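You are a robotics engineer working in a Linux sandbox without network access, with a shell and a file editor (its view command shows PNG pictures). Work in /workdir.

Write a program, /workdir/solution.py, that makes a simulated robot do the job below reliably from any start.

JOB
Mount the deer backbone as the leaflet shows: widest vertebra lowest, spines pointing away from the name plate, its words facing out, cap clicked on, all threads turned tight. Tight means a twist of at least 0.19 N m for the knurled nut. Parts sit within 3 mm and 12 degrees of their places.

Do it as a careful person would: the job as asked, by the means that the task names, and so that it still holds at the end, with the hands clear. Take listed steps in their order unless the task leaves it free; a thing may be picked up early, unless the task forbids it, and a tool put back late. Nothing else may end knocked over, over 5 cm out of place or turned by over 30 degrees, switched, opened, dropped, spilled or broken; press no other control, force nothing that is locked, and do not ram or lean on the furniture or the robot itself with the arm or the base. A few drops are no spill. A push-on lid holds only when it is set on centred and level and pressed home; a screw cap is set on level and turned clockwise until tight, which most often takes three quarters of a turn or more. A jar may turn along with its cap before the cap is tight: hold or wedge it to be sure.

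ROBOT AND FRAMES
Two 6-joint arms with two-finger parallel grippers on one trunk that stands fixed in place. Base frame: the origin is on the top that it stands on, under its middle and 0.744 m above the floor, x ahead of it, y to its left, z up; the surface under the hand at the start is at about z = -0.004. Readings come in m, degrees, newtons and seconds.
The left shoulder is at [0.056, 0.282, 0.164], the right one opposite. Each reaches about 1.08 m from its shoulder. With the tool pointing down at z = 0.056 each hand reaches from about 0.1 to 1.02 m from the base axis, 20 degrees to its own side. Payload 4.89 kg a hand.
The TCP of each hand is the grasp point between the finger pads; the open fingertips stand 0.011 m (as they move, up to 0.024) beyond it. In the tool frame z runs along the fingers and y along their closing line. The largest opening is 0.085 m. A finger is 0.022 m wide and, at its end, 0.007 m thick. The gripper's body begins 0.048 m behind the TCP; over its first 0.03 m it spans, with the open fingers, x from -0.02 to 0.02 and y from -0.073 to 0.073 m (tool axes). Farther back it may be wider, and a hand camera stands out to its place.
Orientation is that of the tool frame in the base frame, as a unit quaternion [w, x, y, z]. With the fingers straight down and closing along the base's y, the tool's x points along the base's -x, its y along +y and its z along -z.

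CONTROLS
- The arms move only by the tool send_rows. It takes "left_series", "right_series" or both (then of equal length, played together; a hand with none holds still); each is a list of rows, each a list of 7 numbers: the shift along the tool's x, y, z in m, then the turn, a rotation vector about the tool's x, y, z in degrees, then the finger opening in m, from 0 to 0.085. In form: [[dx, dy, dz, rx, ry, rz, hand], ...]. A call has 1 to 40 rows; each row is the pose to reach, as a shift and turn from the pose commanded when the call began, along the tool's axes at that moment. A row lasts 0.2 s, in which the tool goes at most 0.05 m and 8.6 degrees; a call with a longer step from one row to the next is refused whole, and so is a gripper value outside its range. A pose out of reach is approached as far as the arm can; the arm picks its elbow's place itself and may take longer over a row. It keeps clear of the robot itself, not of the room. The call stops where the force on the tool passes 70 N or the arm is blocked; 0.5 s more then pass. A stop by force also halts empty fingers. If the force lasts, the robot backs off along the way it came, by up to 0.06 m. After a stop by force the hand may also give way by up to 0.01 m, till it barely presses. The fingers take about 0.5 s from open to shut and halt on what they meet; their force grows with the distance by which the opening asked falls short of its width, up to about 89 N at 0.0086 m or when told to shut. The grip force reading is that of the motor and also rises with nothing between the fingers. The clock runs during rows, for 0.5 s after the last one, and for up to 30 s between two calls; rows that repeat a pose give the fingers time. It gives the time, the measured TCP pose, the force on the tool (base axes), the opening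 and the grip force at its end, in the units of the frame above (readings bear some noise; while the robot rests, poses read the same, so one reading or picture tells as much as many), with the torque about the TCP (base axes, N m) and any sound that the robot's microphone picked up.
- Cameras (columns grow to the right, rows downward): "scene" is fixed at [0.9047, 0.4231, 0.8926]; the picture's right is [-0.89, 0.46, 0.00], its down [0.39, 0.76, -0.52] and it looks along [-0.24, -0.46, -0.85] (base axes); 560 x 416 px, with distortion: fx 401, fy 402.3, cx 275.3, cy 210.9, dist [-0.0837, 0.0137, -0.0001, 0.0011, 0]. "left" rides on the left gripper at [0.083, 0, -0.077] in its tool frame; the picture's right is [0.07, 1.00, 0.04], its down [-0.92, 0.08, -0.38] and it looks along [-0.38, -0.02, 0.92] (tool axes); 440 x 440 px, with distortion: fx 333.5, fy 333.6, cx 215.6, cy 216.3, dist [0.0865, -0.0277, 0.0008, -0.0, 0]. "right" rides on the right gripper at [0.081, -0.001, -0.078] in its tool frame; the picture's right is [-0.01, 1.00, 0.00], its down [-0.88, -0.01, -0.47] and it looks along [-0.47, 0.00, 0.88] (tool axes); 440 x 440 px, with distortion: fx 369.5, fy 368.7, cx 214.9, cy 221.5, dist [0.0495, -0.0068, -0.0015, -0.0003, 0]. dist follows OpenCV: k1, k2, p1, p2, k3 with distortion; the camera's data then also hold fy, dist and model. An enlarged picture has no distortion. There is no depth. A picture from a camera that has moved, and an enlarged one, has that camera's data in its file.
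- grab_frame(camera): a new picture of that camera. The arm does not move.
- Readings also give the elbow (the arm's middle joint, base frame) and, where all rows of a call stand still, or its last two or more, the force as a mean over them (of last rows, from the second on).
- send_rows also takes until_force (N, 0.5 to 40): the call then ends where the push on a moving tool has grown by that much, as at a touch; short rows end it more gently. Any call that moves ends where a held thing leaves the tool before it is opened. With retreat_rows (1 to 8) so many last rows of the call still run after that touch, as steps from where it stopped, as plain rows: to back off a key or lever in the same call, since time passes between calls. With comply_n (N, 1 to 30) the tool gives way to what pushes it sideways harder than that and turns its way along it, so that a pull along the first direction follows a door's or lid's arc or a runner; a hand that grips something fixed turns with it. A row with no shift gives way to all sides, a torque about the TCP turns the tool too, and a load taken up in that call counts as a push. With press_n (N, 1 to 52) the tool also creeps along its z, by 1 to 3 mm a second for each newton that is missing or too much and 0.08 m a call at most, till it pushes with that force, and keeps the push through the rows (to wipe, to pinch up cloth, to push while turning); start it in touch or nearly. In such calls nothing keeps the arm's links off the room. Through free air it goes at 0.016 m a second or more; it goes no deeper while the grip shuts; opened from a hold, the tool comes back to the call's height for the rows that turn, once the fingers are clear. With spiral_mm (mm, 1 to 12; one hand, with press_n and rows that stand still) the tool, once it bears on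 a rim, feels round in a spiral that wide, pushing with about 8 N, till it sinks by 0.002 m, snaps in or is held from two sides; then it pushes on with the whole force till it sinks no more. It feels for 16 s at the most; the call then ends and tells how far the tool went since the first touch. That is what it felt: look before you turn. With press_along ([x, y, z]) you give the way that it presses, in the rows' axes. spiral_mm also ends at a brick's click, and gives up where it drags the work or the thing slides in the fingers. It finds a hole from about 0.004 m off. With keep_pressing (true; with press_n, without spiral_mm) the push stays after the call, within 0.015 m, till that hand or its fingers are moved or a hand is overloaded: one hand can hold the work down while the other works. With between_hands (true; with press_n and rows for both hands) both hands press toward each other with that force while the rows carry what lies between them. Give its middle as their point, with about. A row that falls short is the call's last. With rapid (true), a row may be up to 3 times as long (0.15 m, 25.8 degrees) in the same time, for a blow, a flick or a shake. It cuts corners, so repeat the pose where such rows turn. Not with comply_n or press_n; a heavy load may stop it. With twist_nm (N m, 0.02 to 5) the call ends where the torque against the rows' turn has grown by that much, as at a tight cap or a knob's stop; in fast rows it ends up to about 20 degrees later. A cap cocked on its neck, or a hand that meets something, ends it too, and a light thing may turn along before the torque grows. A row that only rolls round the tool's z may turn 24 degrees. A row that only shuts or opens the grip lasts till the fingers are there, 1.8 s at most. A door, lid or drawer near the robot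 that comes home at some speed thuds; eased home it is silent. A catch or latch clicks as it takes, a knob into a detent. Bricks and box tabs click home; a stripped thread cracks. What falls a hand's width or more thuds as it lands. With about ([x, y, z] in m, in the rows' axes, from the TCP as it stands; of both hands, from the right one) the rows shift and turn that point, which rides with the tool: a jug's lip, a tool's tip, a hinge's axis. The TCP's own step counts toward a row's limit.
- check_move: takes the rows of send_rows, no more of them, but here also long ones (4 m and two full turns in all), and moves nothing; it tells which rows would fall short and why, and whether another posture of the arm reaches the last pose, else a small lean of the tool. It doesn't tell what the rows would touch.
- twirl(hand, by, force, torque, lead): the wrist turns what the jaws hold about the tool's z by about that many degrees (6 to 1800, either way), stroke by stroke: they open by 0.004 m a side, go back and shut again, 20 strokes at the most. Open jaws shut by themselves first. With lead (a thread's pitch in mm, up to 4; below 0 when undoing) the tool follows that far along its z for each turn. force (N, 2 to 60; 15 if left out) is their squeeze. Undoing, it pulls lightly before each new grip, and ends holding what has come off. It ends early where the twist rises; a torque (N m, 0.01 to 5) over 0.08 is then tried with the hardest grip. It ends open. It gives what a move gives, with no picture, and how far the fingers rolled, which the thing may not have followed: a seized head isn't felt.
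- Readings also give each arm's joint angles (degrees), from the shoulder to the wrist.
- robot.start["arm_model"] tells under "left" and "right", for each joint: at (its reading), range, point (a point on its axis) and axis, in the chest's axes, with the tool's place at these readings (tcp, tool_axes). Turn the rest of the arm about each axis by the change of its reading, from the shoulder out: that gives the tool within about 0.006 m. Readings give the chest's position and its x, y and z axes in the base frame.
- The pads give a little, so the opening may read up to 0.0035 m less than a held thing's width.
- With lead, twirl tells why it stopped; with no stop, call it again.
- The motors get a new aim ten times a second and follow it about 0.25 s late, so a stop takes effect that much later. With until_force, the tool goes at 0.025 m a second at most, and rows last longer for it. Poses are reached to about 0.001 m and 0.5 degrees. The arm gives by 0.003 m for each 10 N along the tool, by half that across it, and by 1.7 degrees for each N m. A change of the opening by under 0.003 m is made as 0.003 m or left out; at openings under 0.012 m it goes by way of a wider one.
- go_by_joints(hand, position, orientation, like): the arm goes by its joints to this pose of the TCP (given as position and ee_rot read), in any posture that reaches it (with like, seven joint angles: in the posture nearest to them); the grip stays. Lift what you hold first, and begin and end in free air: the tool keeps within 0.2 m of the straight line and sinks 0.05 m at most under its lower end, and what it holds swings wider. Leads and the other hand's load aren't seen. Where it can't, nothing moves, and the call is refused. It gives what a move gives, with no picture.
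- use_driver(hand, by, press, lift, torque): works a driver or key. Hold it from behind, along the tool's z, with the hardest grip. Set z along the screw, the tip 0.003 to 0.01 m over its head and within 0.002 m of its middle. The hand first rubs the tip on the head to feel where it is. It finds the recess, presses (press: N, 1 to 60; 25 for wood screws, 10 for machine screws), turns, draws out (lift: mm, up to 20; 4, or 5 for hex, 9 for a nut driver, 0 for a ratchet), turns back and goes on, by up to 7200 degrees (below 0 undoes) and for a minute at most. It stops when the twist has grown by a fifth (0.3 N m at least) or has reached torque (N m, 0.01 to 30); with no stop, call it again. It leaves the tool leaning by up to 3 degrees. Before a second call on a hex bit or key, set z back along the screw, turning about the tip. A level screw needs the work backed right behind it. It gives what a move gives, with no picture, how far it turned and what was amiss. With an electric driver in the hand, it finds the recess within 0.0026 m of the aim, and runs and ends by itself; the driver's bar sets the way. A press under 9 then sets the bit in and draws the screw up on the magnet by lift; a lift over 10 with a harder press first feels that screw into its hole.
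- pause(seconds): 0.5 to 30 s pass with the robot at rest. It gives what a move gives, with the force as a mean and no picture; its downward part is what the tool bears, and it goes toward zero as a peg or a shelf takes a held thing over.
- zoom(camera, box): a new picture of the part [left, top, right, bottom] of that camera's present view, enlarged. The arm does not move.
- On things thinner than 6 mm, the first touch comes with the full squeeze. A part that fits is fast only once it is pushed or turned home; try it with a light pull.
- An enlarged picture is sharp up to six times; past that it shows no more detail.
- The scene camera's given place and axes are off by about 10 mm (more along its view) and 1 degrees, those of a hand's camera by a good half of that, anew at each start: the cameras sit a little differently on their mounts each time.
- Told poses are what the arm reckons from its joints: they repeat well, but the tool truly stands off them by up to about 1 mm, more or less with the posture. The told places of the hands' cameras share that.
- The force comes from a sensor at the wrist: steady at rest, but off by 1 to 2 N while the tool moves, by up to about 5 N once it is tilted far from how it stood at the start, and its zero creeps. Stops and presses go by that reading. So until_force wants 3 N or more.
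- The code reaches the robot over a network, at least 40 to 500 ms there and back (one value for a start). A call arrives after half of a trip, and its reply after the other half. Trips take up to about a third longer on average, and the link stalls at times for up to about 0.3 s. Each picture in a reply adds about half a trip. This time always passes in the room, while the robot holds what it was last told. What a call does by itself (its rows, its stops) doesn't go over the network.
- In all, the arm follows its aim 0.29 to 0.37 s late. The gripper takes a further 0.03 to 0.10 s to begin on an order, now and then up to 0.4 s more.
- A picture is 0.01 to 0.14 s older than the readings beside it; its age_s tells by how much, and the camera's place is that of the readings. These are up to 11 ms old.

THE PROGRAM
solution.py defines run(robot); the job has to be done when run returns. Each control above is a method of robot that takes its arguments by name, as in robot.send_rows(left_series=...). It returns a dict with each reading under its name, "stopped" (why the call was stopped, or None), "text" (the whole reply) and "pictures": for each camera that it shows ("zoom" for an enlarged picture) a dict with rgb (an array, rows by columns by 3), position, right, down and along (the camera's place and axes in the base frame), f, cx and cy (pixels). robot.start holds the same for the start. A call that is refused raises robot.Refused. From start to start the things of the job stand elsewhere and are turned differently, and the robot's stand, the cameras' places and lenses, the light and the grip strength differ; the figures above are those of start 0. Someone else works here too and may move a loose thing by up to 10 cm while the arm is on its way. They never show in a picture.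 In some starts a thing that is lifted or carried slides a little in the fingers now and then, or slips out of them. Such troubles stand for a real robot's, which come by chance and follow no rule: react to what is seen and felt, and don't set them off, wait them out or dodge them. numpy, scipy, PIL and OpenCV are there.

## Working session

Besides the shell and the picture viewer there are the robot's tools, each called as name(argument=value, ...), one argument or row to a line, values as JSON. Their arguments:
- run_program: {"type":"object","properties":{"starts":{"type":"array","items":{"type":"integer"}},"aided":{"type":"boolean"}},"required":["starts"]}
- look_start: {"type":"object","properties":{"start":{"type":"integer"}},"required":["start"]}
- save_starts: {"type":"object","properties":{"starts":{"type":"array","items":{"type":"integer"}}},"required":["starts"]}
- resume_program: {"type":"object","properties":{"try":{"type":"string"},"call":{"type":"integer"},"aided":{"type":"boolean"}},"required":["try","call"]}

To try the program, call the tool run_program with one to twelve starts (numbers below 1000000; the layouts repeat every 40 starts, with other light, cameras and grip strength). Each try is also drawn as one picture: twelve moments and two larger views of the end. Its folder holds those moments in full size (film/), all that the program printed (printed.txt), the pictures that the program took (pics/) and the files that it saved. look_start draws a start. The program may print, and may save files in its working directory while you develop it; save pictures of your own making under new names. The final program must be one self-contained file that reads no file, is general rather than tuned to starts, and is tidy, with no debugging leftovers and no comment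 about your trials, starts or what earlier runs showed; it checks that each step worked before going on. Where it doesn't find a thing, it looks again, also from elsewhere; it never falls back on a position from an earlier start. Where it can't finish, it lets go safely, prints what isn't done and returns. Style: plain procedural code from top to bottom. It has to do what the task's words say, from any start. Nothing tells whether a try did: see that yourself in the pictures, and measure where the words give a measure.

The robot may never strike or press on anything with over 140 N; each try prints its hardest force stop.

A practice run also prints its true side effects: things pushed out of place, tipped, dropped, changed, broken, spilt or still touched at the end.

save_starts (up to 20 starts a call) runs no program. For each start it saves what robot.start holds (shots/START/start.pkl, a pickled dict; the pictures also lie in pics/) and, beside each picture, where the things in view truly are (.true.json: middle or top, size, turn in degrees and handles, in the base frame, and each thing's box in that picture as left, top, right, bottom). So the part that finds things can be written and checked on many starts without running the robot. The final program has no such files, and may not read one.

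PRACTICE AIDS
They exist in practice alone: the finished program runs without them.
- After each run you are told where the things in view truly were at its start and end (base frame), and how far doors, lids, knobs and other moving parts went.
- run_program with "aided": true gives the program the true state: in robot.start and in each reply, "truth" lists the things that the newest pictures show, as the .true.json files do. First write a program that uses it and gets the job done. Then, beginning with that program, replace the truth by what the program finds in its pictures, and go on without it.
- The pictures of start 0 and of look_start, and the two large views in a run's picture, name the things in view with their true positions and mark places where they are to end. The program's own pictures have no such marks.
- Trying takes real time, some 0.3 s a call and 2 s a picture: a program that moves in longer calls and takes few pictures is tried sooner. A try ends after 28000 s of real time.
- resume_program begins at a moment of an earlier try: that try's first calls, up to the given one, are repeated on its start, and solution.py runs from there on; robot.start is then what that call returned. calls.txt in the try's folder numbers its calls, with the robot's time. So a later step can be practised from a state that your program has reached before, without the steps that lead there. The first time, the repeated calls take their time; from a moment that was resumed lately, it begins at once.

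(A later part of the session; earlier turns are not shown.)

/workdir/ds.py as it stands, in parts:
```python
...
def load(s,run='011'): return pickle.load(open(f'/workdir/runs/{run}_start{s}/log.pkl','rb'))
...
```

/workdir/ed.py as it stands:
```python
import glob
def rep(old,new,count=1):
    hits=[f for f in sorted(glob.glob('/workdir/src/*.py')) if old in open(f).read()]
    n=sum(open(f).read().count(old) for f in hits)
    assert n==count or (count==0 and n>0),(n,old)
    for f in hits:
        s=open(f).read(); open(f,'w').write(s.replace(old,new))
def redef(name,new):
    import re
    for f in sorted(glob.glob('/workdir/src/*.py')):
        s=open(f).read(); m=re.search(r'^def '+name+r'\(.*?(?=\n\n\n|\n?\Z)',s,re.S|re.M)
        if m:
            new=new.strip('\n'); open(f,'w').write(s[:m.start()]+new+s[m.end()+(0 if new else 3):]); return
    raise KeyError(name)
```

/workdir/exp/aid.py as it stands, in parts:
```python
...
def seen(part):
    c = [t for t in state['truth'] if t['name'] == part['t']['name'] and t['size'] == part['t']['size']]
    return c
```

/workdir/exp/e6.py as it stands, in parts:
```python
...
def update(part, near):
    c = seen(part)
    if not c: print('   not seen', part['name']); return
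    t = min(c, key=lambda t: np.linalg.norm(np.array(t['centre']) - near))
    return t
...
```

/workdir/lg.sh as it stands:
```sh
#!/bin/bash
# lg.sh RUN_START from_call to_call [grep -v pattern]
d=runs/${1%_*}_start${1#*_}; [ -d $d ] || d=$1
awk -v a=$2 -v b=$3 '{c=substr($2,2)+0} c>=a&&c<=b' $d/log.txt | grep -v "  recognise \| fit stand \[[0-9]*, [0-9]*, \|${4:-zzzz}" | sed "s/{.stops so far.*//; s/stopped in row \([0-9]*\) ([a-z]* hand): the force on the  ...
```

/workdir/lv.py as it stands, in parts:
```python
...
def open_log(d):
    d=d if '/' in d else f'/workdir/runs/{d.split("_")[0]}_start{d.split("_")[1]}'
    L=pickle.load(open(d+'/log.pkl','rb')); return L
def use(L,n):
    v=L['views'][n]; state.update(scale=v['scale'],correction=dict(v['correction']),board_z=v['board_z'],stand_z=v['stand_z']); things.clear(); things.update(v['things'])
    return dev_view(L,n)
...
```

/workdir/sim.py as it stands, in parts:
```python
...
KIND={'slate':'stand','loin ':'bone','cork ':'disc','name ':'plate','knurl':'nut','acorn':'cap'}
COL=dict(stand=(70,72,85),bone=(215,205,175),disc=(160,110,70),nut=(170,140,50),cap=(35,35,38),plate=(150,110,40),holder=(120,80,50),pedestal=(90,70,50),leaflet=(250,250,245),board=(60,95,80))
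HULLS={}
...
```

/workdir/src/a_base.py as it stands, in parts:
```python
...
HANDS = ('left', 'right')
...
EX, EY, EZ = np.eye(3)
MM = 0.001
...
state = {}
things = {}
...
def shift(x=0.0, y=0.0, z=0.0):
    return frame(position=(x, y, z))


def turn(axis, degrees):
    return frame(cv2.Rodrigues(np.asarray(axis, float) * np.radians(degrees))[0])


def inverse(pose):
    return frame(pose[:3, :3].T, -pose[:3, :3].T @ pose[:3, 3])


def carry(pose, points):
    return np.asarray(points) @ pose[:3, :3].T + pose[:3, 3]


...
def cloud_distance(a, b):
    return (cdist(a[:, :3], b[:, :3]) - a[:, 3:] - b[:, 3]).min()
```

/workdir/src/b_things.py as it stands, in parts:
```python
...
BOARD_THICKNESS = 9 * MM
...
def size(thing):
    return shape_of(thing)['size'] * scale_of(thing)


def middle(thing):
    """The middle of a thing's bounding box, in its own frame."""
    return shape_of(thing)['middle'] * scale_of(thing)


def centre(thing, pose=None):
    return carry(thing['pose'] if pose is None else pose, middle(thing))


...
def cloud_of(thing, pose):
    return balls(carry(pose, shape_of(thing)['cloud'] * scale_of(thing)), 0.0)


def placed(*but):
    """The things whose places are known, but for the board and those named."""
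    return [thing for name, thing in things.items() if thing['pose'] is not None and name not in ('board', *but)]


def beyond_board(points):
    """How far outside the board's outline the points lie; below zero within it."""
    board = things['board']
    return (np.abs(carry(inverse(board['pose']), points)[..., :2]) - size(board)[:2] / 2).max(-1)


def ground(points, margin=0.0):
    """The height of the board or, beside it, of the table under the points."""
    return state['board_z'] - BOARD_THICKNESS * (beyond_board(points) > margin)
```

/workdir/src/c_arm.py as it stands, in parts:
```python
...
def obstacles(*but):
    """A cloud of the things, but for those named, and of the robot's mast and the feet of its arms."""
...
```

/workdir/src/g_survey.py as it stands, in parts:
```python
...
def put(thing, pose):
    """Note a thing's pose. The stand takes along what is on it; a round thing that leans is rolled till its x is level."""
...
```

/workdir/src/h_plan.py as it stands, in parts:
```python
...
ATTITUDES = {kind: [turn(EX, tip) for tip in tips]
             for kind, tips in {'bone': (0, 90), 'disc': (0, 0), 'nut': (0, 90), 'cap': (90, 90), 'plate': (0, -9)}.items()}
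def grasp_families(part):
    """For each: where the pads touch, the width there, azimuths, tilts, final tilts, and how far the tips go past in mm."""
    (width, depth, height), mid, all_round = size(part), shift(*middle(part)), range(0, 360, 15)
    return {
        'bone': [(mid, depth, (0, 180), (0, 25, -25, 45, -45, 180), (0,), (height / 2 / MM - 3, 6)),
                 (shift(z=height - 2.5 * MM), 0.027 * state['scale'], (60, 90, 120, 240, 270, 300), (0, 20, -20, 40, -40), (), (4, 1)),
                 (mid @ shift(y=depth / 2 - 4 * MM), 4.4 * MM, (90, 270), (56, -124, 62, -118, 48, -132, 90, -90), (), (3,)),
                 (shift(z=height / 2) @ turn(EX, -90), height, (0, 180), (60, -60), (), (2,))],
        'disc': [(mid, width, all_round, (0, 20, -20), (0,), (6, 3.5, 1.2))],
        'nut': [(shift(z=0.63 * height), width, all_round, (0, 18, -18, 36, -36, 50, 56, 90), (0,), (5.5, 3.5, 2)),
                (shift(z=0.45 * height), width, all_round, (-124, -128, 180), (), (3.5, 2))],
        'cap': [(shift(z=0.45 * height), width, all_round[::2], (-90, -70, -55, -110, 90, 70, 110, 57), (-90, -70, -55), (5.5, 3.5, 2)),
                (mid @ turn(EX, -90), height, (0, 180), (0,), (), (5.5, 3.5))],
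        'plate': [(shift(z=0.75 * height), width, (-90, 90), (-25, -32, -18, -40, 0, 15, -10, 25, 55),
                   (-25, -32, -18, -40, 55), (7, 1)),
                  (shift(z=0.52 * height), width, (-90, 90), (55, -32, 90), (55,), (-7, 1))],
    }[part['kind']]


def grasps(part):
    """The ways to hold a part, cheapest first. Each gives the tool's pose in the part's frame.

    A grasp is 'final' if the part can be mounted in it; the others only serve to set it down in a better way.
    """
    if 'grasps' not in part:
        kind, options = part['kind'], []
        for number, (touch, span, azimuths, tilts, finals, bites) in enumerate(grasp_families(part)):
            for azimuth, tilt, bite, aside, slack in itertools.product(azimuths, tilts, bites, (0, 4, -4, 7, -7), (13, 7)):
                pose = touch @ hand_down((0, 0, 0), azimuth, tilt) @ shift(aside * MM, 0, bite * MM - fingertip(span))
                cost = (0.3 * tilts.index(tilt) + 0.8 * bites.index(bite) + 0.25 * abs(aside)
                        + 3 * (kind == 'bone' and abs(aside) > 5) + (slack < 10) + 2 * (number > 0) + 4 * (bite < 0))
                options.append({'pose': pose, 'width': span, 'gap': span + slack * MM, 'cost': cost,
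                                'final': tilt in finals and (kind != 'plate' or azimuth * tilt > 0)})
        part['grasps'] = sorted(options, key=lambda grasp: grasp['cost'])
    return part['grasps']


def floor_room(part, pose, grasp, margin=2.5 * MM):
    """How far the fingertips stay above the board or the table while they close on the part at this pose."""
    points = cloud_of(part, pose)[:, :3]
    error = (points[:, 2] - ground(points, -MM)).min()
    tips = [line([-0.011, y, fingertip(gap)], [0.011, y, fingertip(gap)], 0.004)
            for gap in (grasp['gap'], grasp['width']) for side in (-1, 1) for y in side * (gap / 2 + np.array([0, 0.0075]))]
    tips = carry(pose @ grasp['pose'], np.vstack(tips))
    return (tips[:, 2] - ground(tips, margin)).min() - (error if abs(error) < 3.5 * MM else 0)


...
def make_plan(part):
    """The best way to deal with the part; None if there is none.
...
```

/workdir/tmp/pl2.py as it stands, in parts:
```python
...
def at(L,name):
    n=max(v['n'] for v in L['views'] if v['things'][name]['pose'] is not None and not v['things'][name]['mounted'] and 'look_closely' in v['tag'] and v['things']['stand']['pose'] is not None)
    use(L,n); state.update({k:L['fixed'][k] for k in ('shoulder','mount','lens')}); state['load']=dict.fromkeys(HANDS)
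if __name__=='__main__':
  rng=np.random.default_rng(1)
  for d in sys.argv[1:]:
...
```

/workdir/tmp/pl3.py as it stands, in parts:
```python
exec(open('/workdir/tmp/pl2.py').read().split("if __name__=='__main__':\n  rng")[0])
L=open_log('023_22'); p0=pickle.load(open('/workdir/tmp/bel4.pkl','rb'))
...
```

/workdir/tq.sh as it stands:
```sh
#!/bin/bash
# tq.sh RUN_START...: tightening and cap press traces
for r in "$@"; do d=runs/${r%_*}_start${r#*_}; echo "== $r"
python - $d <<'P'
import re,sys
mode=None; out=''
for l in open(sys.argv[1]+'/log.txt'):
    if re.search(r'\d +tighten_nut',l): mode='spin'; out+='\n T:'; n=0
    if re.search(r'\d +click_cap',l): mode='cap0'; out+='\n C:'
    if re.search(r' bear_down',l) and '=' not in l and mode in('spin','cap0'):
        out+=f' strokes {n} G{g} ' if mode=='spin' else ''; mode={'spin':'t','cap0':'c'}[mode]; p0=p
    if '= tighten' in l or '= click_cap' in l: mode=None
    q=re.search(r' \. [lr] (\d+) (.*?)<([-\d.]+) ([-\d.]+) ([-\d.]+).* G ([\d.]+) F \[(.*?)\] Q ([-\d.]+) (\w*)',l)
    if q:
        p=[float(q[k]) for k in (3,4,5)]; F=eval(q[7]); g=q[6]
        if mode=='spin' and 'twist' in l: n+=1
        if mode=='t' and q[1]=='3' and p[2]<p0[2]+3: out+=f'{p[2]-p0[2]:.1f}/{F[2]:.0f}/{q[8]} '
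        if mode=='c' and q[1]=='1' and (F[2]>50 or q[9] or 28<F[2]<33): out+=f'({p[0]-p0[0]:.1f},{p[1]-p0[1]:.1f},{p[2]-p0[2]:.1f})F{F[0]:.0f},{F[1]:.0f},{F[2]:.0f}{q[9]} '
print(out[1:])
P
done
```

run_program(
  starts=[22,25,26,27,28,29],
)

```text
start 22: the program ran to its end; ended at 1124 s after 628 calls; force stops 0; side effects: none; picture: runs/024_start22/film.png
truly, at the start (base frame, m): slate specimen stand middle [0.414, -0.214, 0.134], turned -72.0 degrees; loin vertebra middle [0.485, -0.443, 0.021], turned 16.0 degrees; cork disc middle [0.609, 0.118, 0.017], turned 128.0 degrees; loin vertebra middle [0.666, -0.11, 0.021], turned -14.0 degrees; cork disc middle [0.605, 0.181, 0.017], turned 126.0 degrees; loin vertebra middle [0.53, -0.357, 0.02], turned -170.0 degrees; cork disc middle [0.594, 0.244, 0.017], turned -69.0 degrees; loin vertebra middle [0.672, -0.522, 0.02], turned -95.0 degrees; cork disc middle [0.537, 0.109, 0.017], turned 96.0 degrees; loin vertebra middle [0.557, -0.107, 0.019], turned -12.0 degrees; cork disc middle [0.531, 0.172, 0.017], turned 80.0 degrees; loin vertebra middle [0.682, 0.004, 0.011], turned -19.0 degrees; name plate middle [0.591, 0.021, 0.022], turned -100.0 degrees; knurled nut middle [0.431, 0.087, 0.013], turned -153.0 degrees; acorn cap middle [0.497, 0.295, 0.014], turned -168.0 degrees; backbone project board middle [0.523, -0.12, 0.006], turned 96.0 degrees
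truly, at the end (base frame, m): slate specimen stand middle [0.428, -0.231, 0.134], turned -122.0 degrees; loin vertebra middle [0.44, -0.238, 0.053], turned -120.0 degrees; cork disc middle [0.428, -0.232, 0.106], turned 58.0 degrees; loin vertebra middle [0.44, -0.239, 0.088], turned -120.0 degrees; cork disc middle [0.427, -0.231, 0.173], turned 41.0 degrees; loin vertebra middle [0.441, -0.239, 0.123], turned -121.0 degrees; cork disc middle [0.427, -0.231, 0.204], turned -163.0 degrees; loin vertebra middle [0.441, -0.239, 0.156], turned -121.0 degrees; cork disc middle [0.428, -0.232, 0.071], turned 25.0 degrees; loin vertebra middle [0.442, -0.24, 0.188], turned -122.0 degrees; cork disc middle [0.427, -0.232, 0.14], turned -8.0 degrees; loin vertebra middle [0.441, -0.24, 0.22], turned -123.0 degrees; name plate middle [0.391, -0.209, 0.045], turned -122.0 degrees; knurled nut middle [0.428, -0.231, 0.239], turned 71.0 degrees; acorn cap middle [0.428, -0.231, 0.262], turned 142.0 degrees
The backbone is mounted.
t 1124.5 calls 628 views 209 cpu 201

start 25: the program ran to its end; ended at 1256 s after 652 calls; force stops 0; side effects: none; picture: runs/024_start25/film.png
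truly, at the start (base frame, m): slate specimen stand middle [0.421, -0.026, 0.13], turned 134.0 degrees; loin vertebra middle [0.618, -0.118, 0.02], turned -129.0 degrees; cork disc middle [0.389, 0.209, 0.016], turned 96.0 degrees; loin vertebra middle [0.605, -0.336, 0.019], turned -123.0 degrees; cork disc middle [0.35, 0.264, 0.016], turned 149.0 degrees; loin vertebra middle [0.714, -0.28, 0.019], turned 26.0 degrees; cork disc middle [0.314, 0.316, 0.016], turned 111.0 degrees; loin vertebra middle [0.495, -0.13, 0.018], turned -145.0 degrees; cork disc middle [0.326, 0.175, 0.016], turned -75.0 degrees; loin vertebra middle [0.434, -0.266, 0.018], turned -116.0 degrees; cork disc middle [0.295, 0.228, 0.016], turned 125.0 degrees; loin vertebra middle [0.293, -0.086, 0.018], turned 117.0 degrees; name plate middle [0.429, 0.118, 0.021], turned -70.0 degrees; knurled nut middle [0.268, 0.081, 0.012], turned -102.0 degrees; acorn cap middle [0.295, 0.344, 0.012], turned -129.0 degrees; backbone project board middle [0.417, -0.032, 0.005], turned 123.0 degrees
truly, at the end (base frame, m): slate specimen stand middle [0.42, -0.025, 0.13], turned 134.0 degrees; loin vertebra middle [0.41, -0.034, 0.051], turned 133.0 degrees; cork disc middle [0.42, -0.025, 0.103], turned 82.0 degrees; loin vertebra middle [0.41, -0.035, 0.086], turned 134.0 degrees; loin vertebra middle [0.409, -0.035, 0.119], turned 134.0 degrees; loin vertebra middle [0.41, -0.037, 0.152], turned 142.0 degrees; cork disc middle [0.42, -0.025, 0.069], turned -112.0 degrees; loin vertebra middle [0.408, -0.036, 0.184], turned 133.0 degrees; cork disc middle [0.42, -0.024, 0.136], turned 103.0 degrees; loin vertebra middle [0.408, -0.036, 0.214], turned 133.0 degrees; name plate middle [0.45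, 0.004, 0.043], turned 134.0 degrees; knurled nut middle [0.42, -0.025, 0.233], turned -65.0 degrees; acorn cap middle [0.42, -0.025, 0.256], turned 156.0 degrees; backbone leaflet middle [0.189, -0.235, 0.129], turned 125.0 degrees
The backbone is mounted.
t 1255.8 calls 652 views 210 cpu 239

start 26: the program ran to its end; ended at 1234 s after 585 calls; force stops 0; side effects: none; picture: runs/024_start26/film.png
truly, at the start (base frame, m): slate specimen stand middle [0.376, 0.039, 0.127], turned 134.0 degrees; loin vertebra middle [0.657, -0.387, 0.015], turned -40.0 degrees; cork disc middle [0.549, 0.231, 0.011], turned 108.0 degrees; loin vertebra middle [0.594, -0.027, 0.015], turned 104.0 degrees; cork disc middle [0.534, 0.295, 0.011], turned 96.0 degrees; loin vertebra middle [0.465, -0.169, 0.014], turned -65.0 degrees; cork disc middle [0.521, 0.358, 0.011], turned 98.0 degrees; loin vertebra middle [0.698, -0.272, 0.017], turned 92.0 degrees; cork disc middle [0.485, 0.219, 0.011], turned -81.0 degrees; loin vertebra middle [0.444, -0.309, 0.013], turned 112.0 degrees; cork disc middle [0.469, 0.277, 0.011], turned 103.0 degrees; loin vertebra middle [0.596, -0.271, 0.013], turned -18.0 degrees; name plate middle [0.588, 0.152, 0.016], turned -88.0 degrees; knurled nut middle [0.5, 0.019, 0.007], turned -79.0 degrees; acorn cap middle [0.367, 0.321, 0.008], turned -92.0 degrees; backbone project board middle [0.489, -0.006, 0.0], turned 102.0 degrees
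truly, at the end (base frame, m): slate specimen stand middle [0.375, 0.039, 0.127], turned 130.0 degrees; loin vertebra middle [0.364, 0.03, 0.047], turned 130.0 degrees; cork disc middle [0.375, 0.039, 0.132], turned 74.0 degrees; loin vertebra middle [0.364, 0.03, 0.082], turned 131.0 degrees; cork disc middle [0.375, 0.039, 0.165], turned 56.0 degrees; loin vertebra middle [0.364, 0.029, 0.116], turned 131.0 degrees; cork disc middle [0.375, 0.04, 0.196], turned 49.0 degrees; loin vertebra middle [0.363, 0.029, 0.149], turned 130.0 degrees; loin vertebra middle [0.362, 0.029, 0.18], turned 129.0 degrees; loin vertebra middle [0.362, 0.029, 0.211], turned 130.0 degrees; name plate middle [0.408, 0.066, 0.039], turned 130.0 degrees; knurled nut middle [0.375, 0.039, 0.231], turned 140.0 degrees; acorn cap middle [0.375, 0.039, 0.253], turned 148.0 degrees
Trouble: the arm fell short of its goal
Trouble: the vertebra 4 is not where it was
The backbone is mounted.
t 1233.9 calls 585 views 194 cpu 170

start 27: the program ran to its end; ended at 1243 s after 592 calls; force stops 0; side effects: none; picture: runs/024_start27/film.png
truly, at the start (base frame, m): slate specimen stand middle [0.267, 0.037, 0.135], turned 145.0 degrees; loin vertebra middle [0.616, -0.26, 0.022], turned 25.0 degrees; cork disc middle [0.343, 0.171, 0.018], turned -13.0 degrees; loin vertebra middle [0.525, 0.034, 0.021], turned 61.0 degrees; cork disc middle [0.29, 0.215, 0.018], turned 140.0 degrees; loin vertebra middle [0.573, -0.147, 0.021], turned 13.0 degrees; cork disc middle [0.248, 0.26, 0.018], turned 132.0 degrees; loin vertebra middle [0.733, -0.16, 0.02], turned -38.0 degrees; cork disc middle [0.294, 0.12, 0.018], turned -64.0 degrees; loin vertebra middle [0.423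, -0.215, 0.02], turned -4.0 degrees; cork disc middle [0.246, 0.165, 0.018], turned -37.0 degrees; loin vertebra middle [0.335, -0.174, 0.019], turned 138.0 degrees; name plate middle [0.413, 0.102, 0.024], turned -43.0 degrees; knurled nut middle [0.431, -0.102, 0.014], turned -35.0 degrees; backbone project board middle [0.43, -0.064, 0.007], turned 137.0 degrees; backbone leaflet middle [0.168, -0.248, 0.131], turned 132.0 degrees
truly, at the end (base frame, m): slate specimen stand middle [0.268, 0.037, 0.135], turned 145.0 degrees; loin vertebra middle [0.259, 0.025, 0.054], turned 145.0 degrees; cork disc middle [0.267, 0.037, 0.141], turned -44.0 degrees; loin vertebra middle [0.259, 0.024, 0.089], turned 145.0 degrees; loin vertebra middle [0.259, 0.024, 0.124], turned 145.0 degrees; loin vertebra middle [0.258, 0.024, 0.157], turned 145.0 degrees; loin vertebra middle [0.258, 0.024, 0.19], turned 144.0 degrees; cork disc middle [0.268, 0.037, 0.107], turned -65.0 degrees; loin vertebra middle [0.258, 0.023, 0.221], turned 145.0 degrees; name plate middle [0.292, 0.072, 0.046], turned 145.0 degrees; knurled nut middle [0.268, 0.037, 0.241], turned 30.0 degrees; acorn cap middle [0.268, 0.037, 0.264], turned -91.0 degrees; backbone leaflet middle [0.168, -0.248, 0.131], turned 132.0 degrees; backbone project board middle [0.43, -0.064, 0.007], turned 137.0 degrees
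Trouble: the fingers met something on their way to the vertebra 4
The backbone is mounted.
t 1243.1 calls 592 views 198 cpu 205

start 28: the program ran to its end; ended at 1005 s after 597 calls; force stops 0; side effects: none; picture: runs/024_start28/film.png
truly, at the start (base frame, m): slate specimen stand middle [0.458, -0.09, 0.129], turned -172.0 degrees; loin vertebra middle [0.598, -0.304, 0.018], turned 67.0 degrees; cork disc middle [0.618, 0.14, 0.014], turned -69.0 degrees; loin vertebra middle [0.588, -0.466, 0.017], turned 33.0 degrees; cork disc middle [0.61, 0.204, 0.014], turned -113.0 degrees; loin vertebra middle [0.451, -0.341, 0.017], turned -70.0 degrees; cork disc middle [0.605, 0.269, 0.014], turned -75.0 degrees; loin vertebra middle [0.545, -0.198, 0.016], turned 58.0 degrees; cork disc middle [0.55, 0.134, 0.014], turned -59.0 degrees; loin vertebra middle [0.698, -0.409, 0.016], turned 178.0 degrees; cork disc middle [0.539, 0.195, 0.014], turned 75.0 degrees; loin vertebra middle [0.667, -0.151, 0.015], turned -138.0 degrees; name plate middle [0.644, 0.04, 0.019], turned -79.0 degrees; knurled nut middle [0.535, 0.061, 0.01], turned -141.0 degrees; acorn cap middle [0.47, 0.191, 0.01], turned 75.0 degrees; backbone leaflet middle [0.222, -0.122, 0.127], turned 89.0 degrees
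truly, at the end (base frame, m): slate specimen stand middle [0.458, -0.09, 0.129], turned -172.0 degrees; loin vertebra middle [0.46, -0.104, 0.049], turned -172.0 degrees; cork disc middle [0.458, -0.09, 0.101], turned -102.0 degrees; loin vertebra middle [0.459, -0.105, 0.084], turned -174.0 degrees; cork disc middle [0.458, -0.09, 0.167], turned -149.0 degrees; loin vertebra middle [0.461, -0.105, 0.118], turned -171.0 degrees; cork disc middle [0.458, -0.09, 0.199], turned -105.0 degrees; loin vertebra middle [0.461, -0.105, 0.151], turned -172.0 degrees; cork disc middle [0.458, -0.091, 0.067], turned -101.0 degrees; loin vertebra middle [0.46, -0.106, 0.183], turned -173.0 degrees; cork disc middle [0.458, -0.09, 0.135], turned 44.0 degrees; loin vertebra middle [0.461, -0.106, 0.214], turned -171.0 degrees; name plate middle [0.453, -0.048, 0.041], turned -173.0 degrees; knurled nut middle [0.458, -0.09, 0.233], turned 115.0 degrees; acorn cap middle [0.458, -0.09, 0.256], turned -70.0 degrees
The backbone is mounted.
t 1004.5 calls 597 views 197 cpu 181

start 29: the program ran to its end; ended at 1043 s after 637 calls; force stops 0; side effects: none; picture: runs/024_start29/film.png
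truly, at the start (base frame, m): slate specimen stand middle [0.433, -0.038, 0.122], turned -169.0 degrees; loin vertebra middle [0.507, -0.453, 0.018], turned -56.0 degrees; cork disc middle [0.611, 0.115, 0.014], turned 93.0 degrees; loin vertebra middle [0.654, -0.267, 0.017], turned -156.0 degrees; cork disc middle [0.605, 0.172, 0.014], turned -93.0 degrees; loin vertebra middle [0.46, -0.247, 0.017], turned 127.0 degrees; cork disc middle [0.601, 0.236, 0.014], turned -90.0 degrees; loin vertebra middle [0.534, -0.378, 0.016], turned 16.0 degrees; cork disc middle [0.548, 0.115, 0.014], turned -114.0 degrees; loin vertebra middle [0.642, -0.409, 0.016], turned -155.0 degrees; cork disc middle [0.542, 0.174, 0.014], turned -98.0 degrees; loin vertebra middle [0.458, -0.354, 0.015], turned 137.0 degrees; name plate middle [0.6, 0.014, 0.019], turned -100.0 degrees; knurled nut middle [0.443, 0.149, 0.01], turned -127.0 degrees; acorn cap middle [0.556, 0.314, 0.002], turned 107.0 degrees; backbone project board middle [0.521, -0.098, 0.004], turned 93.0 degrees
truly, at the end (base frame, m): slate specimen stand middle [0.434, -0.037, 0.122], turned -179.0 degrees; loin vertebra middle [0.434, -0.051, 0.047], turned -179.0 degrees; cork disc middle [0.434, -0.037, 0.096], turned 82.0 degrees; loin vertebra middle [0.434, -0.051, 0.08], turned -179.0 degrees; cork disc middle [0.434, -0.037, 0.158], turned -131.0 degrees; loin vertebra middle [0.434, -0.052, 0.112], turned -179.0 degrees; cork disc middle [0.434, -0.037, 0.188], turned -135.0 degrees; loin vertebra middle [0.433, -0.052, 0.143], turned 179.0 degrees; cork disc middle [0.434, -0.037, 0.064], turned 177.0 degrees; loin vertebra middle [0.434, -0.052, 0.173], turned -177.0 degrees; cork disc middle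 [0.434, -0.037, 0.128], turned -136.0 degrees; loin vertebra middle [0.434, -0.053, 0.202], turned -178.0 degrees; name plate middle [0.601, 0.014, 0.019], turned -100.0 degrees; knurled nut middle [0.434, -0.037, 0.22], turned 58.0 degrees; acorn cap middle [0.556, 0.314, 0.002], turned 107.0 degrees
Trouble: the vertebra 3 is not where it was
Trouble: no hand can take the cap where it lies
Trouble: no hand can take the cap where it lies
Trouble: no hand can take the cap where it lies
Trouble: no hand can take the cap where it lies
Trouble: no hand can take the cap where it lies
Trouble: no hand can take the cap where it lies
Trouble: no hand can take the cap where it lies
Trouble: no hand can take the cap where it lies
Trouble: no hand can take the cap where it lies
Trouble: no hand can take the cap where it lies
Trouble: no hand can take the cap where it lies
Trouble: no hand can take the cap where it lies
Trouble: no hand can take the cap where it lies
Trouble: no hand can take the cap where it lies
Not done: the cap is not mounted; the name plate is not mounted; the cap has not clicked
t 1042.6 calls 637 views 221 cpu 224
```

```bash
cd /workdir && export OMP_NUM_THREADS=1 && python lv.py 024_29 219 220 && ./tq.sh 024_22 | cut -c1-400
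```

```text
== 024_22
 T: strokes 8 G40.5 -0.1/13/0.14 -0.1/13/0.17 -0.1/13/0.2 -0.3/13/0.21 -0.9/12/0.1 -1.2/9/0.29 -1.2/10/0.28 -1.4/10/0.25 -1.4/10/0.27 -1.4/10/0.27 -1.5/9/0.28 -1.5/10/0.26 -1.6/9/0.25 -1.6/9/0.29 -1.6/10/0.28 -1.7/10/0.29 -1.7/10/-0.08 
 T: strokes 1 G41.4 -1.2/19/0.23 -1.7/19/0.4 -1.6/17/0.29 -1.6/17/-0.08 
 C:(0.1,-0.7,-1.7)F1,0,20snap 
```

View /workdir/tmp/m.png

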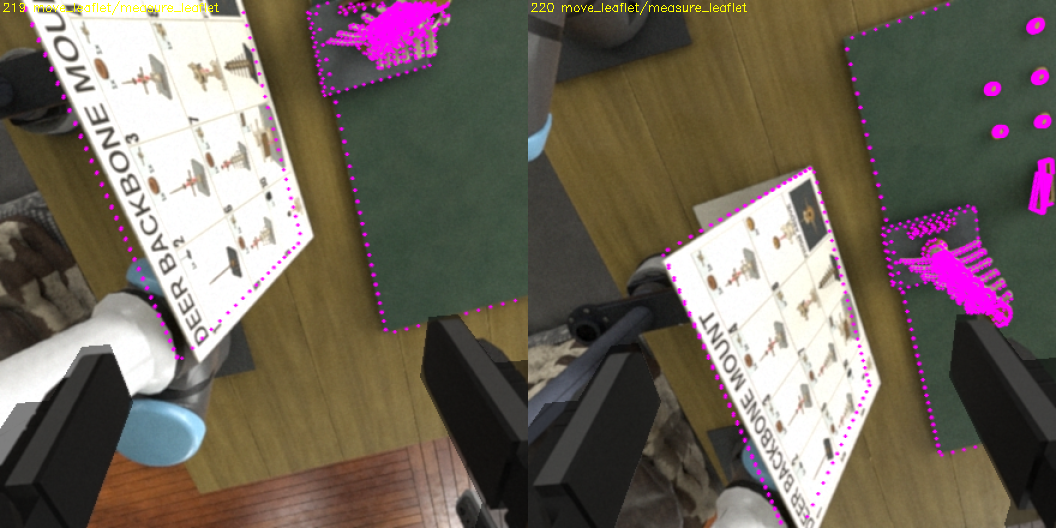

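```bash
cd /workdir && sed -n 1,131p src/c_arm.py; sed -n 179,194p src/b_things.py
```

```text
# ---------------------------------------------------------------- the arms' shape

UPPER_ARM, FOREARM, WRIST_LINK, WRIST_OFFSET, TOOL_LENGTH = 0.425, 0.392, 0.1, 0.134, 0.242
LINK_RADII = np.array([0.062, 0.056, 0.056, 0.046, 0.046, 0.046, 0.043])
ROLL_LIMIT = 171.0
WIDE_OPEN = 0.085
PALM = 0.048  # behind the TCP
GIVE = 0.5 * MM  # per newton
WAITING_PLACES = list(itertools.product((0, 25, -20, 50, -45, 75), (0.5, 0.22)))  # swing and height


def fingertip(gap):
    """How far the fingertips stand beyond the TCP at this opening."""
    return np.sqrt(0.057 ** 2 - (gap / 2 - 0.006) ** 2) - 0.033


def wrist_axes(hand, position, pointing):
    """The arm's outward direction, its pitch axis and the direction of its last link."""
    reach = position - TOOL_LENGTH * pointing - state['shoulder'][hand]
    swing = np.arctan2(reach[1], reach[0]) + SIDE[hand] * np.arcsin(min(1, WRIST_OFFSET / np.hypot(*reach[:2])))
    outward = np.array([np.cos(swing), np.sin(swing), 0])
    pitch = np.array([-outward[1], outward[0], 0])
    return outward, pitch, unit(cross(pointing, pitch))


def wrist_roll(hand, pose):
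    link = wrist_axes(hand, pose[:3, 3], pose[:3, 2])[2]
    return np.degrees(np.arctan2(link @ pose[:3, 1], -link @ pose[:3, 0]))


def rolled_pose(hand, position, pointing, roll):
    link = wrist_axes(hand, position, pointing)[2]
    return frame(np.column_stack([-link, cross(link, pointing), pointing]), position) @ turn(EZ, roll)


def arm_links(hand, pose, strict=True):
    """The ends of the arm's links at this tool pose; None where the posture is out of reach or awkward."""
    position, pointing = pose[:3, 3], pose[:3, 2]
    outward, pitch, link = wrist_axes(hand, position, pointing)
    base, inward = state['shoulder'][hand], -SIDE[hand] * pitch
    wrist = position - TOOL_LENGTH * pointing
    knuckle = wrist - WRIST_LINK * link
    out, up = (knuckle - base) @ outward, knuckle[2] - base[2]
    span = np.hypot(out, up)
    rise = np.arctan2(up, out) + np.arccos(min(1, (UPPER_ARM ** 2 + span ** 2 - FOREARM ** 2) / (2 * UPPER_ARM * span)))
    elbow = base + UPPER_ARM * (np.cos(rise) * outward + np.sin(rise) * EZ)
    forearm_end = knuckle - WRIST_OFFSET * inward
    fore = forearm_end - elbow
    bend = wrap(heading((link @ outward, link[2])) - heading((fore @ outward, fore[2])))
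    if strict and (not 0.17 < span < 0.8 or abs(pointing @ pitch) > 0.93 or not -125 < bend < 165
                   or (wrist - base) @ outward < 0.2 or abs(wrist_roll(hand, pose)) > ROLL_LIMIT):
        return None
    return np.array([[base, base + 0.14 * inward], [base + 0.138 * inward, elbow + 0.138 * inward],
                     [elbow, elbow + 0.14 * inward], [elbow, forearm_end], [forearm_end, knuckle],
                     [knuckle - 0.02 * link, wrist], [wrist - 0.02 * pointing, position - 0.125 * pointing]])


def hand_boxes(gap):
    """The gripper as boxes in the tool frame: low corner and high corner."""
    tip, half = fingertip(gap), gap / 2
    finger = np.array([[[-0.011, half, tip - 0.02], [0.011, half + 0.0075, tip]],
                       [[-0.011, half, tip - 0.04], [0.011, half + 0.015, tip - 0.018]],
                       [[-0.02, half, tip - 0.07], [0.02, half + 0.034, tip - 0.035]],
                       [[-0.02, half, -0.085], [0.02, max(0.066, half + 0.032), tip - 0.055]]])
    mirrored = finger.copy()
    mirrored[:, :, 1] = -finger[:, ::-1, 1]
    body = [[[-0.02, -0.04, -0.09], [0.02, 0.04, -PALM]], [[-0.062, -0.03, -0.135], [0.04, 0.03, -0.078]],
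            [[0.04, -0.02, -0.125], [0.112, 0.02, -0.066]]]
    return np.concatenate([finger, mirrored, body])


def box_corners(boxes):
    return np.array([[box[i, 0], box[j, 1], box[k, 2]] for box in boxes for i in (0, 1) for j in (0, 1) for k in (0, 1)])


def box_distance(points, boxes):
    outside = np.maximum(np.maximum(boxes[:, None, 0] - points, points - boxes[:, None, 1]), 0)
    return np.sqrt((outside ** 2).sum(-1))


def link_distance(points, links):
    start, along = links[:, None, 0], links[:, None, 1] - links[:, None, 0]
    share = np.clip(((points - start) * along).sum(-1) / (along ** 2).sum(-1), 0, 1)
    return np.sqrt(((points - start - share[..., None] * along) ** 2).sum(-1))


def link_cloud(hand, pose):
    return np.vstack([balls(line(a, b, 0.02), radius) for (a, b), radius in zip(arm_links(hand, pose, False), LINK_RADII)])


def arm_cloud(hand, pose):
    return np.vstack([link_cloud(hand, pose), balls(carry(pose, box_corners(hand_boxes(WIDE_OPEN))), 0.012)])


def obstacles(*but):
    """A cloud of the things, but for those named, and of the robot's mast and the feet of its arms."""
    fixed = [balls(line([0, 0, 0], [0, 0, 0.06], 0.03), 0.056), balls(line([-0.005, 0, 0.1], [-0.165, 0, 0.8], 0.02), 0.025)]
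    for shoulder in state['shoulder'].values():
        foot = shoulder * [1, 1, 0]
        fixed += [balls(line(foot, shoulder, 0.03), 0.075), balls(foot + rectangle(0.13, 0.13, 0), 0.022)]
    return np.vstack(fixed + [cloud_of(thing, thing['pose']) for thing in placed(*but)])


def clearance(hand, pose, gap, cloud, load=None):
    """Free room round the fingers at this pose. The bulkier parts of the robot count as nearer than they are.

    The upper arm counts only where it all but touches a thing, since the leaflet may stand right before a shoulder.
    """
    links = arm_links(hand, pose)
    if links is None:
        return -1.0
    points, radii = cloud[:, :3], cloud[:, 3]
    high = points[:, 2] + radii > min(0.08, links[2:, :, 2].min() - 0.09)
    rooms = link_distance(points[high], links) - LINK_RADII[:, None] - radii[high] - 0.008
    graze = rooms[:2, (radii[high] == 0) | (points[high, 2] > 0.3)].min(initial=1)
    boxes = hand_boxes(gap)
    margins = np.array([0, 0, 0.002, 0.004] * 2 + [0.004] * 3)
    corners = carry(pose, box_corners(boxes[margins > 0]))
    room = min(rooms[2:].min(initial=1), graze if graze < 0 else 1,
               (link_distance(corners, links[:4]) - LINK_RADII[:4, None]).min() - 0.01,
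               corners[:, 2].min() - state['board_z'] - 0.005,
               (links[3:, :, 2] - LINK_RADII[3:, None]).min() - state['board_z'] - 0.02)
    if load is not None:
        boxes, margins = np.concatenate([boxes, [load]]), np.r_[margins, 0]
    local = carry(inverse(pose), points)
    near = (np.abs(local - [0.025, 0, -0.04]) - radii[:, None]).max(1) < 0.13
    return min(room, (box_distance(local[near], boxes) - margins[:, None] - radii[near]).min(initial=1))


# ---------------------------------------------------------------- moving

def placed(*but):
    """The things whose places are known, but for the board and those named."""
    return [thing for name, thing in things.items() if thing['pose'] is not None and name not in ('board', *but)]


def beyond_board(points):
    """How far outside the board's outline the points lie; below zero within it."""
    board = things['board']
    return (np.abs(carry(inverse(board['pose']), points)[..., :2]) - size(board)[:2] / 2).max(-1)


def ground(points, margin=0.0):
    """The height of the board or, beside it, of the table under the points."""
    return state['board_z'] - BOARD_THICKNESS * (beyond_board(points) > margin)
```

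```bash
cd /workdir && export OMP_NUM_THREADS=1 && grep -n "cap" runs/024_start29/log.txt | grep "fit cap" | head -5 | cut -c1-200; ./lg.sh 024_29 625 640 | tail -12; python lv.py 024_29 188-191
```

```text
1161:  961.9 c579     fit cap [189] <565.4 316.3 -11.9 y-73.3 l90.0> -> <565.1 316.1 -3.0 y-72.7 l89.1> [0.71]
1162:  961.9 c579     fit cap [189] <565.1 316.1 -2.8 y-72.7 l90.0> -> <565.1 316.1 -2.1 y-72.6 l90.0> [0.71]
1191:  964.5 c582     fit cap [191] <564.6 316.9 -2.1 y-72.6 l90.0> -> <564.8 316.6 -2.3 y-72.7 l89.5> [0.73]
1192:  964.5 c582     fit cap [191] <564.8 316.6 -2.2 y-72.7 l90.0> -> <564.8 316.6 -1.9 y-72.8 l90.0> [0.73]
1221:  967.0 c585     fit cap [193] <564.8 316.6 -1.9 y-72.8 l90.0> -> <564.9 316.8 -2.4 y-72.8 l89.9> [0.74]
 1021.9 c630 measure_leaflet
 1028.1 c631 . r 15 <389.1 -425.5 384.3 y55.2 l179.9> g40.0/40.0 G 0.0 F [0.0, 0.1, -0.4] Q 0.04 
 1031.2 c632 . l 12 <267.7 -156.2 498.4 y82.3 l172.9> g85.0/85.3 G 0.0 F [0.0, -0.5, -0.5] Q 0.0 
 1033.9 c634 . l 8 <256.9 144.7 500.1 y82.0 l172.9> g85.0/85.3 G 0.0 F [0.3, -0.6, 0.1] Q 0.0 
 1033.9 c635 find_leaflet [view219 view220] <286.0 -80.8 -3.9 y92.0 l0.0>
 1033.9 c635 = find_leaflet <293.8 -79.4 -3.9 y95.3 l0.0>
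 1033.9 c635 = measure_leaflet None
 1033.9 c635 = move_leaflet None
 1033.9 c635 stand_back
 1038.7 c636 . r 18 <359.4 -285.7 663.0 y179.9 l179.7> g40.0/40.0 G 0.0 F [0.0, 0.7, -0.4] Q 0.03 
 1042.6 c637 . l 15 <360.3 285.5 663.8 y179.9 l179.8> g85.0/85.3 G 0.0 F [0.4, 0.2, -0.1] Q 0.0 
 1042.6 c637 = stand_back None
```

View /workdir/tmp/m.png

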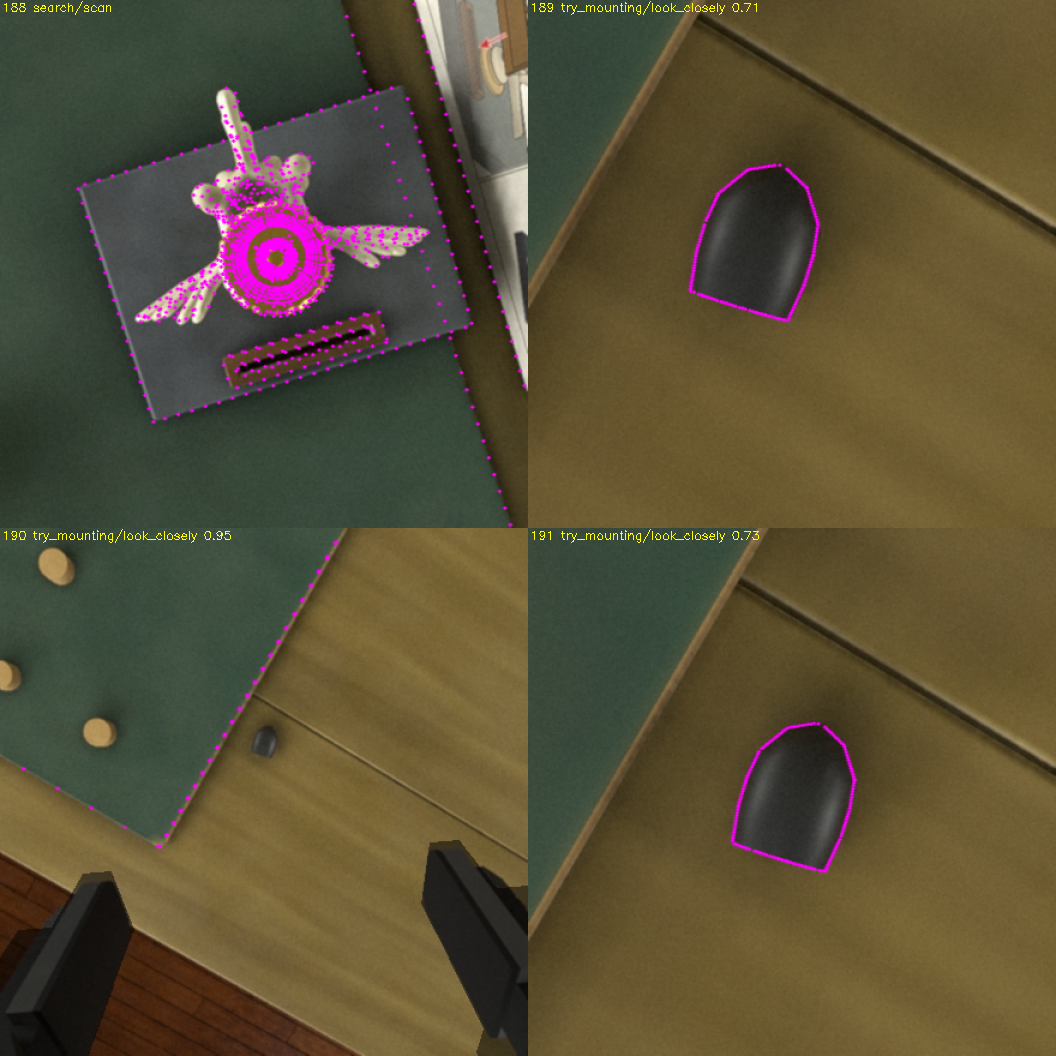

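```bash
cd /workdir && export OMP_NUM_THREADS=1 && cat > tmp/pl4.py <<'EOF'
exec(open('/workdir/tmp/pl2.py').read().split("if __name__=='__main__':\n  rng")[0])
L=open_log('024_29')
def reset():
    use(L,191); state.update({k:L['fixed'][k] for k in ('shoulder','mount','lens')}); state['load']=dict.fromkeys(HANDS)
def say(pl): return '  --  ' if pl is None else f"{pl['cost']:2.0f}{'r' if 'rest' in pl else 'M'}w{pl['grasp']['width']*1000:.0f}"
reset(); part=things['cap']; p=part['pose'].copy()
print('board_z',state['board_z'],'beyond',beyond_board(centre(part)))
for dz in (0,1,2,4): put(part,shift(z=dz*MM)@p); print(dz,say(make_plan(part)))
B=things['board']['pose']
for name,tip,ds in (('cap',90,(8,10,12,15,18,21,25)),('nut',0,(14,16,19,23)),('nut',90,(9,15,19,25)),('cork disc 5',0,(13,16,20))):
    for d in ds:
        out=[]; t0=time.time()
        for yaw in (range(0,180,15) if tip else (0,)):
            reset(); part=things[name]=dict(things[name],mounted=False)
            rest=B@shift(size(things['board'])[0]/2+d*MM,0,0)@turn(EZ,yaw)@turn(EX,tip)@shift(*-middle(part))
            c=cloud_of(part,rest)[:,:3]; rest=shift(z=state['board_z']-BOARD_THICKNESS-c[:,2].min())@rest
            if beyond_board(c).min()<0: out.append('  .   '); continue
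            put(part,rest); out.append(say(make_plan(part)))
        print(name,tip,f'{d:2}',*out,round(time.time()-t0),flush=True)
EOF
timeout 560 python tmp/pl4.py
```

```text
board_z 0.0050647164603284806 beyond 0.02120511383165513
0   --  
1   --  
2  8Mw14
4  8Mw14
cap 90  8 11rw18   .      .      .      .      .      .      .      .      .      .      .    2
cap 90 10 11rw18   --     --     .      .      .     3Mw14   .      .      .      --     --   3
cap 90 12 11rw18 14rw18   --     --     --    4Mw14  3Mw14  5Mw14   --     --     --   14rw18 8
cap 90 15 10rw18 11rw18   --     --   13rw14  3Mw14  3Mw14  3Mw14 13rw14   --     --   11rw18 12
cap 90 18 10rw18 11rw18 11rw18 13rw14  3Mw14  3Mw14  3Mw14  3Mw14  3Mw14 13rw14 11rw18 11rw18 16
cap 90 21  4Mw14 10rw18  4Mw14  3Mw14  3Mw14  3Mw14  3Mw14  3Mw14  3Mw14  3Mw14  5Mw14 10rw18 6
cap 90 25  3Mw14  3Mw14  3Mw14  3Mw14  3Mw14  3Mw14  3Mw14  3Mw14  3Mw14  3Mw14  3Mw14  5Mw14 3
nut 0 14  0Mw26 0
nut 0 16  0Mw26 0
nut 0 19  0Mw26 0
nut 0 23  0Mw26 0
nut 90  9   .      .      .      .      .     8rw26  8rw26  8rw26  8rw26   .      .      .    6
nut 90 15 10rw26 10rw26  8rw26  8rw26  8rw26  8rw26  8rw26  8rw26  8rw26  8rw26  8rw26  8rw26 20
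nut 90 19 10rw26 10rw26  8rw26  8rw26  8rw26  8rw26  8rw26  8rw26  8rw26  8rw26  8rw26  8rw26 20
nut 90 25 10rw26 10rw26  8rw26  8rw26  8rw26  8rw26  8rw26  8rw26  8rw26  8rw26  8rw26  8rw26 20
cork disc 5 0 13  3Mw23 0
cork disc 5 0 16  2Mw23 0
cork disc 5 0 20  2Mw23 0
```

```bash
cd /workdir && export OMP_NUM_THREADS=1 && cat > tmp/t.py <<'EOF'
exec(open('/workdir/lv.py').read().split("if __name__")[0])
import collections
E=collections.defaultdict(list)
for d in sorted(glob.glob('/workdir/runs/02[034]*/log.pkl')+glob.glob('/workdir/runs/01[89]*/log.pkl')):
    L=pickle.load(open(d,'rb')); seen={}
    for f in L['fits']:
        if f['by'] in('pick_up','look_closely') and f['thing']['kind'] in ('cap','nut','bone','plate') and f['support'].min()>0.5:
            key=(f['by'],tuple(f['views']))
            if key not in seen or f['support'].mean()>seen[key]['support'].mean()-0.03: seen[key]=f
    for f in seen.values():
        v=L['views'][f['views'][-1]]; state.update(scale=v['scale'],board_z=v['board_z']); things.clear(); things.update(v['things'])
        c=cloud_of(f['thing'],f['pose'])[:,:3]; E[f['thing']['kind'],f['by']].append(1000*(c[:,2]-ground(c,-MM)).min())
for k in sorted(E): print(k,len(E[k]),np.percentile(E[k],[0,5,25,50,75,95,100]).round(1))
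EOF
python tmp/t.py
```

```text
('bone', 'look_closely') 130 [-1.8 -1.  -0.1  0.2  0.8  2.2  3.2]
('bone', 'pick_up') 121 [-1.8 -1.3 -0.4 -0.   0.4  1.5  2.3]
('cap', 'look_closely') 47 [-5.9 -5.6 -4.9 -0.4  0.2  1.1  2. ]
('cap', 'pick_up') 24 [-1.1 -1.1 -0.4 -0.1  0.1  0.4  0.9]
('nut', 'look_closely') 29 [-3.9 -1.5 -0.7 -0.4 -0.   1.   1.5]
('nut', 'pick_up') 25 [-3.4 -1.4 -0.5 -0.2  0.2  1.3  1.7]
('plate', 'look_closely') 23 [-5.  -0.7 -0.4 -0.1  0.3  0.7  1.4]
('plate', 'pick_up') 22 [-1.4 -1.3 -0.9 -0.3 -0.1  0.4  0.8]
```

```bash
cd /workdir && export OMP_NUM_THREADS=1 && cat > tmp/edit.py <<'EOF'
from ed import *
rep("(error if abs(error) < 3.5 * MM else 0)","(error if -7.5 * MM < error < 3.5 * MM else 0)")
rep("""                (mid @ turn(EX, -90), height, (0, 180), (0,), (), (5.5, 3.5))],
""","""                (mid @ turn(EX, -90), height, (0, 180), (0,), (), (5.5, 3.5)),
                (mid @ turn(EX, -90), height, all_round, (0,), (), (3.5,))],
""")
rep("2 * (number > 0)","2 * number")
EOF
PYTHONPATH=. python tmp/edit.py; sed -i "s/for name,tip,ds in .*/for name,tip,ds in (('cap',90,(8,10,12,15)),):/" tmp/pl4.py; (timeout 500 python tmp/pl4.py > tmp/r1.txt 2>&1 &); cat > tmp/pl5.py <<'EOF'
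exec(open('/workdir/tmp/pl2.py').read().split("if __name__=='__main__':\n  rng")[0])
rng=np.random.default_rng(2); name=sys.argv[1]
for d in sys.argv[2:]:
    L=open_log(d); out={}
    for target in ('pedestal','holder','name plate','stand'):
      for k in range(6):
        at(L,name); part=things[name]=dict(things[name]); cloud=obstacles(name)
        T=[t for t in placed() if t['name'].startswith(target)]
        if not T: continue
        t=T[rng.integers(len(T))]; tc=cloud_of(t,t['pose'])
        for _ in range(3000):
            p=centre(t)+np.r_[rng.uniform(-1,1,2),0]*(max(size(t)[:2])/2+0.025); p[2]=ground(p)
            rest=turn(EZ,rng.uniform(0,360))@ATTITUDES[part['kind']][0]@shift(*-middle(part)); rest=shift(*p)@shift(z=-cloud_of(part,rest)[:,2].min())@rest
            c=cloud_of(part,rest)
            if 0.0005<cloud_distance(c*[1,1,0,1],tc*[1,1,0,1])<0.005 and cloud_distance(c,cloud)>0.001 and (np.abs(carry(inverse(t['pose']),c[:,:3])[:,:2])>size(t)[:2]/2*(0.7 if target=='pedestal' else 1)).any(1).all() and np.ptp(ground(c[:,:3]))==0: break
        else: continue
        put(part,rest); pl=make_plan(part)
        out.setdefault(target,[]).append('NONE' if pl is None else f"{pl['cost']:.0f}{'r' if 'rest' in pl else 'M'}")
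    print(d,name,'; '.join(k+' '+' '.join(v) for k,v in out.items()),flush=True)
EOF
timeout 540 python tmp/pl5.py cap 024_25 024_26 024_27 024_28; cat tmp/r1.txt
```

```text
024_25 cap pedestal 6r 2M 1M 7M 2M 4M; holder 10r 10r 10r 5M 12r 10r; name plate 11r 8r 6r 10r 9r NONE; stand NONE NONE NONE NONE 9r NONE
024_26 cap pedestal 5M 4M 8r 5M 6M 2M; holder 10r 9r 9r 9r 14r 5M; name plate NONE 13r NONE 3M 4M NONE; stand NONE NONE NONE 10M NONE NONE
024_27 cap pedestal 2M 8r 9r 10r 3M NONE; holder 9r 13r 9r 12r 9r 9r; name plate 13r 10r 8r 10r 13r 11r; stand NONE NONE 12r NONE 13r NONE
024_28 cap pedestal 7M 6r 0M 6r 7r 5M; holder 1M 12r NONE 10r 8r NONE; name plate 2M 10r 4M 11r NONE 8r; stand NONE NONE NONE 12r NONE NONE
board_z 0.0050647164603284806 beyond 0.02120511383165513
0  8Mw14
1  8Mw14
2  8Mw14
4  8Mw14
cap 90  8 11rw18   .      .      .      .      .      .      .      .      .      .      .    2
cap 90 10 11rw18 12rw18 12rw18   .      .      .     3Mw14   .      .      .    12rw18 12rw18 12
cap 90 12 11rw18 12rw18 12rw18 12rw18 12rw18  4Mw14  3Mw14  5Mw14 12rw18 12rw18 12rw18 12rw18 22
cap 90 15 10rw18 11rw18 11rw18 11rw18 11rw18  3Mw14  3Mw14  3Mw14 11rw18 11rw18 11rw18 11rw18 22
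```

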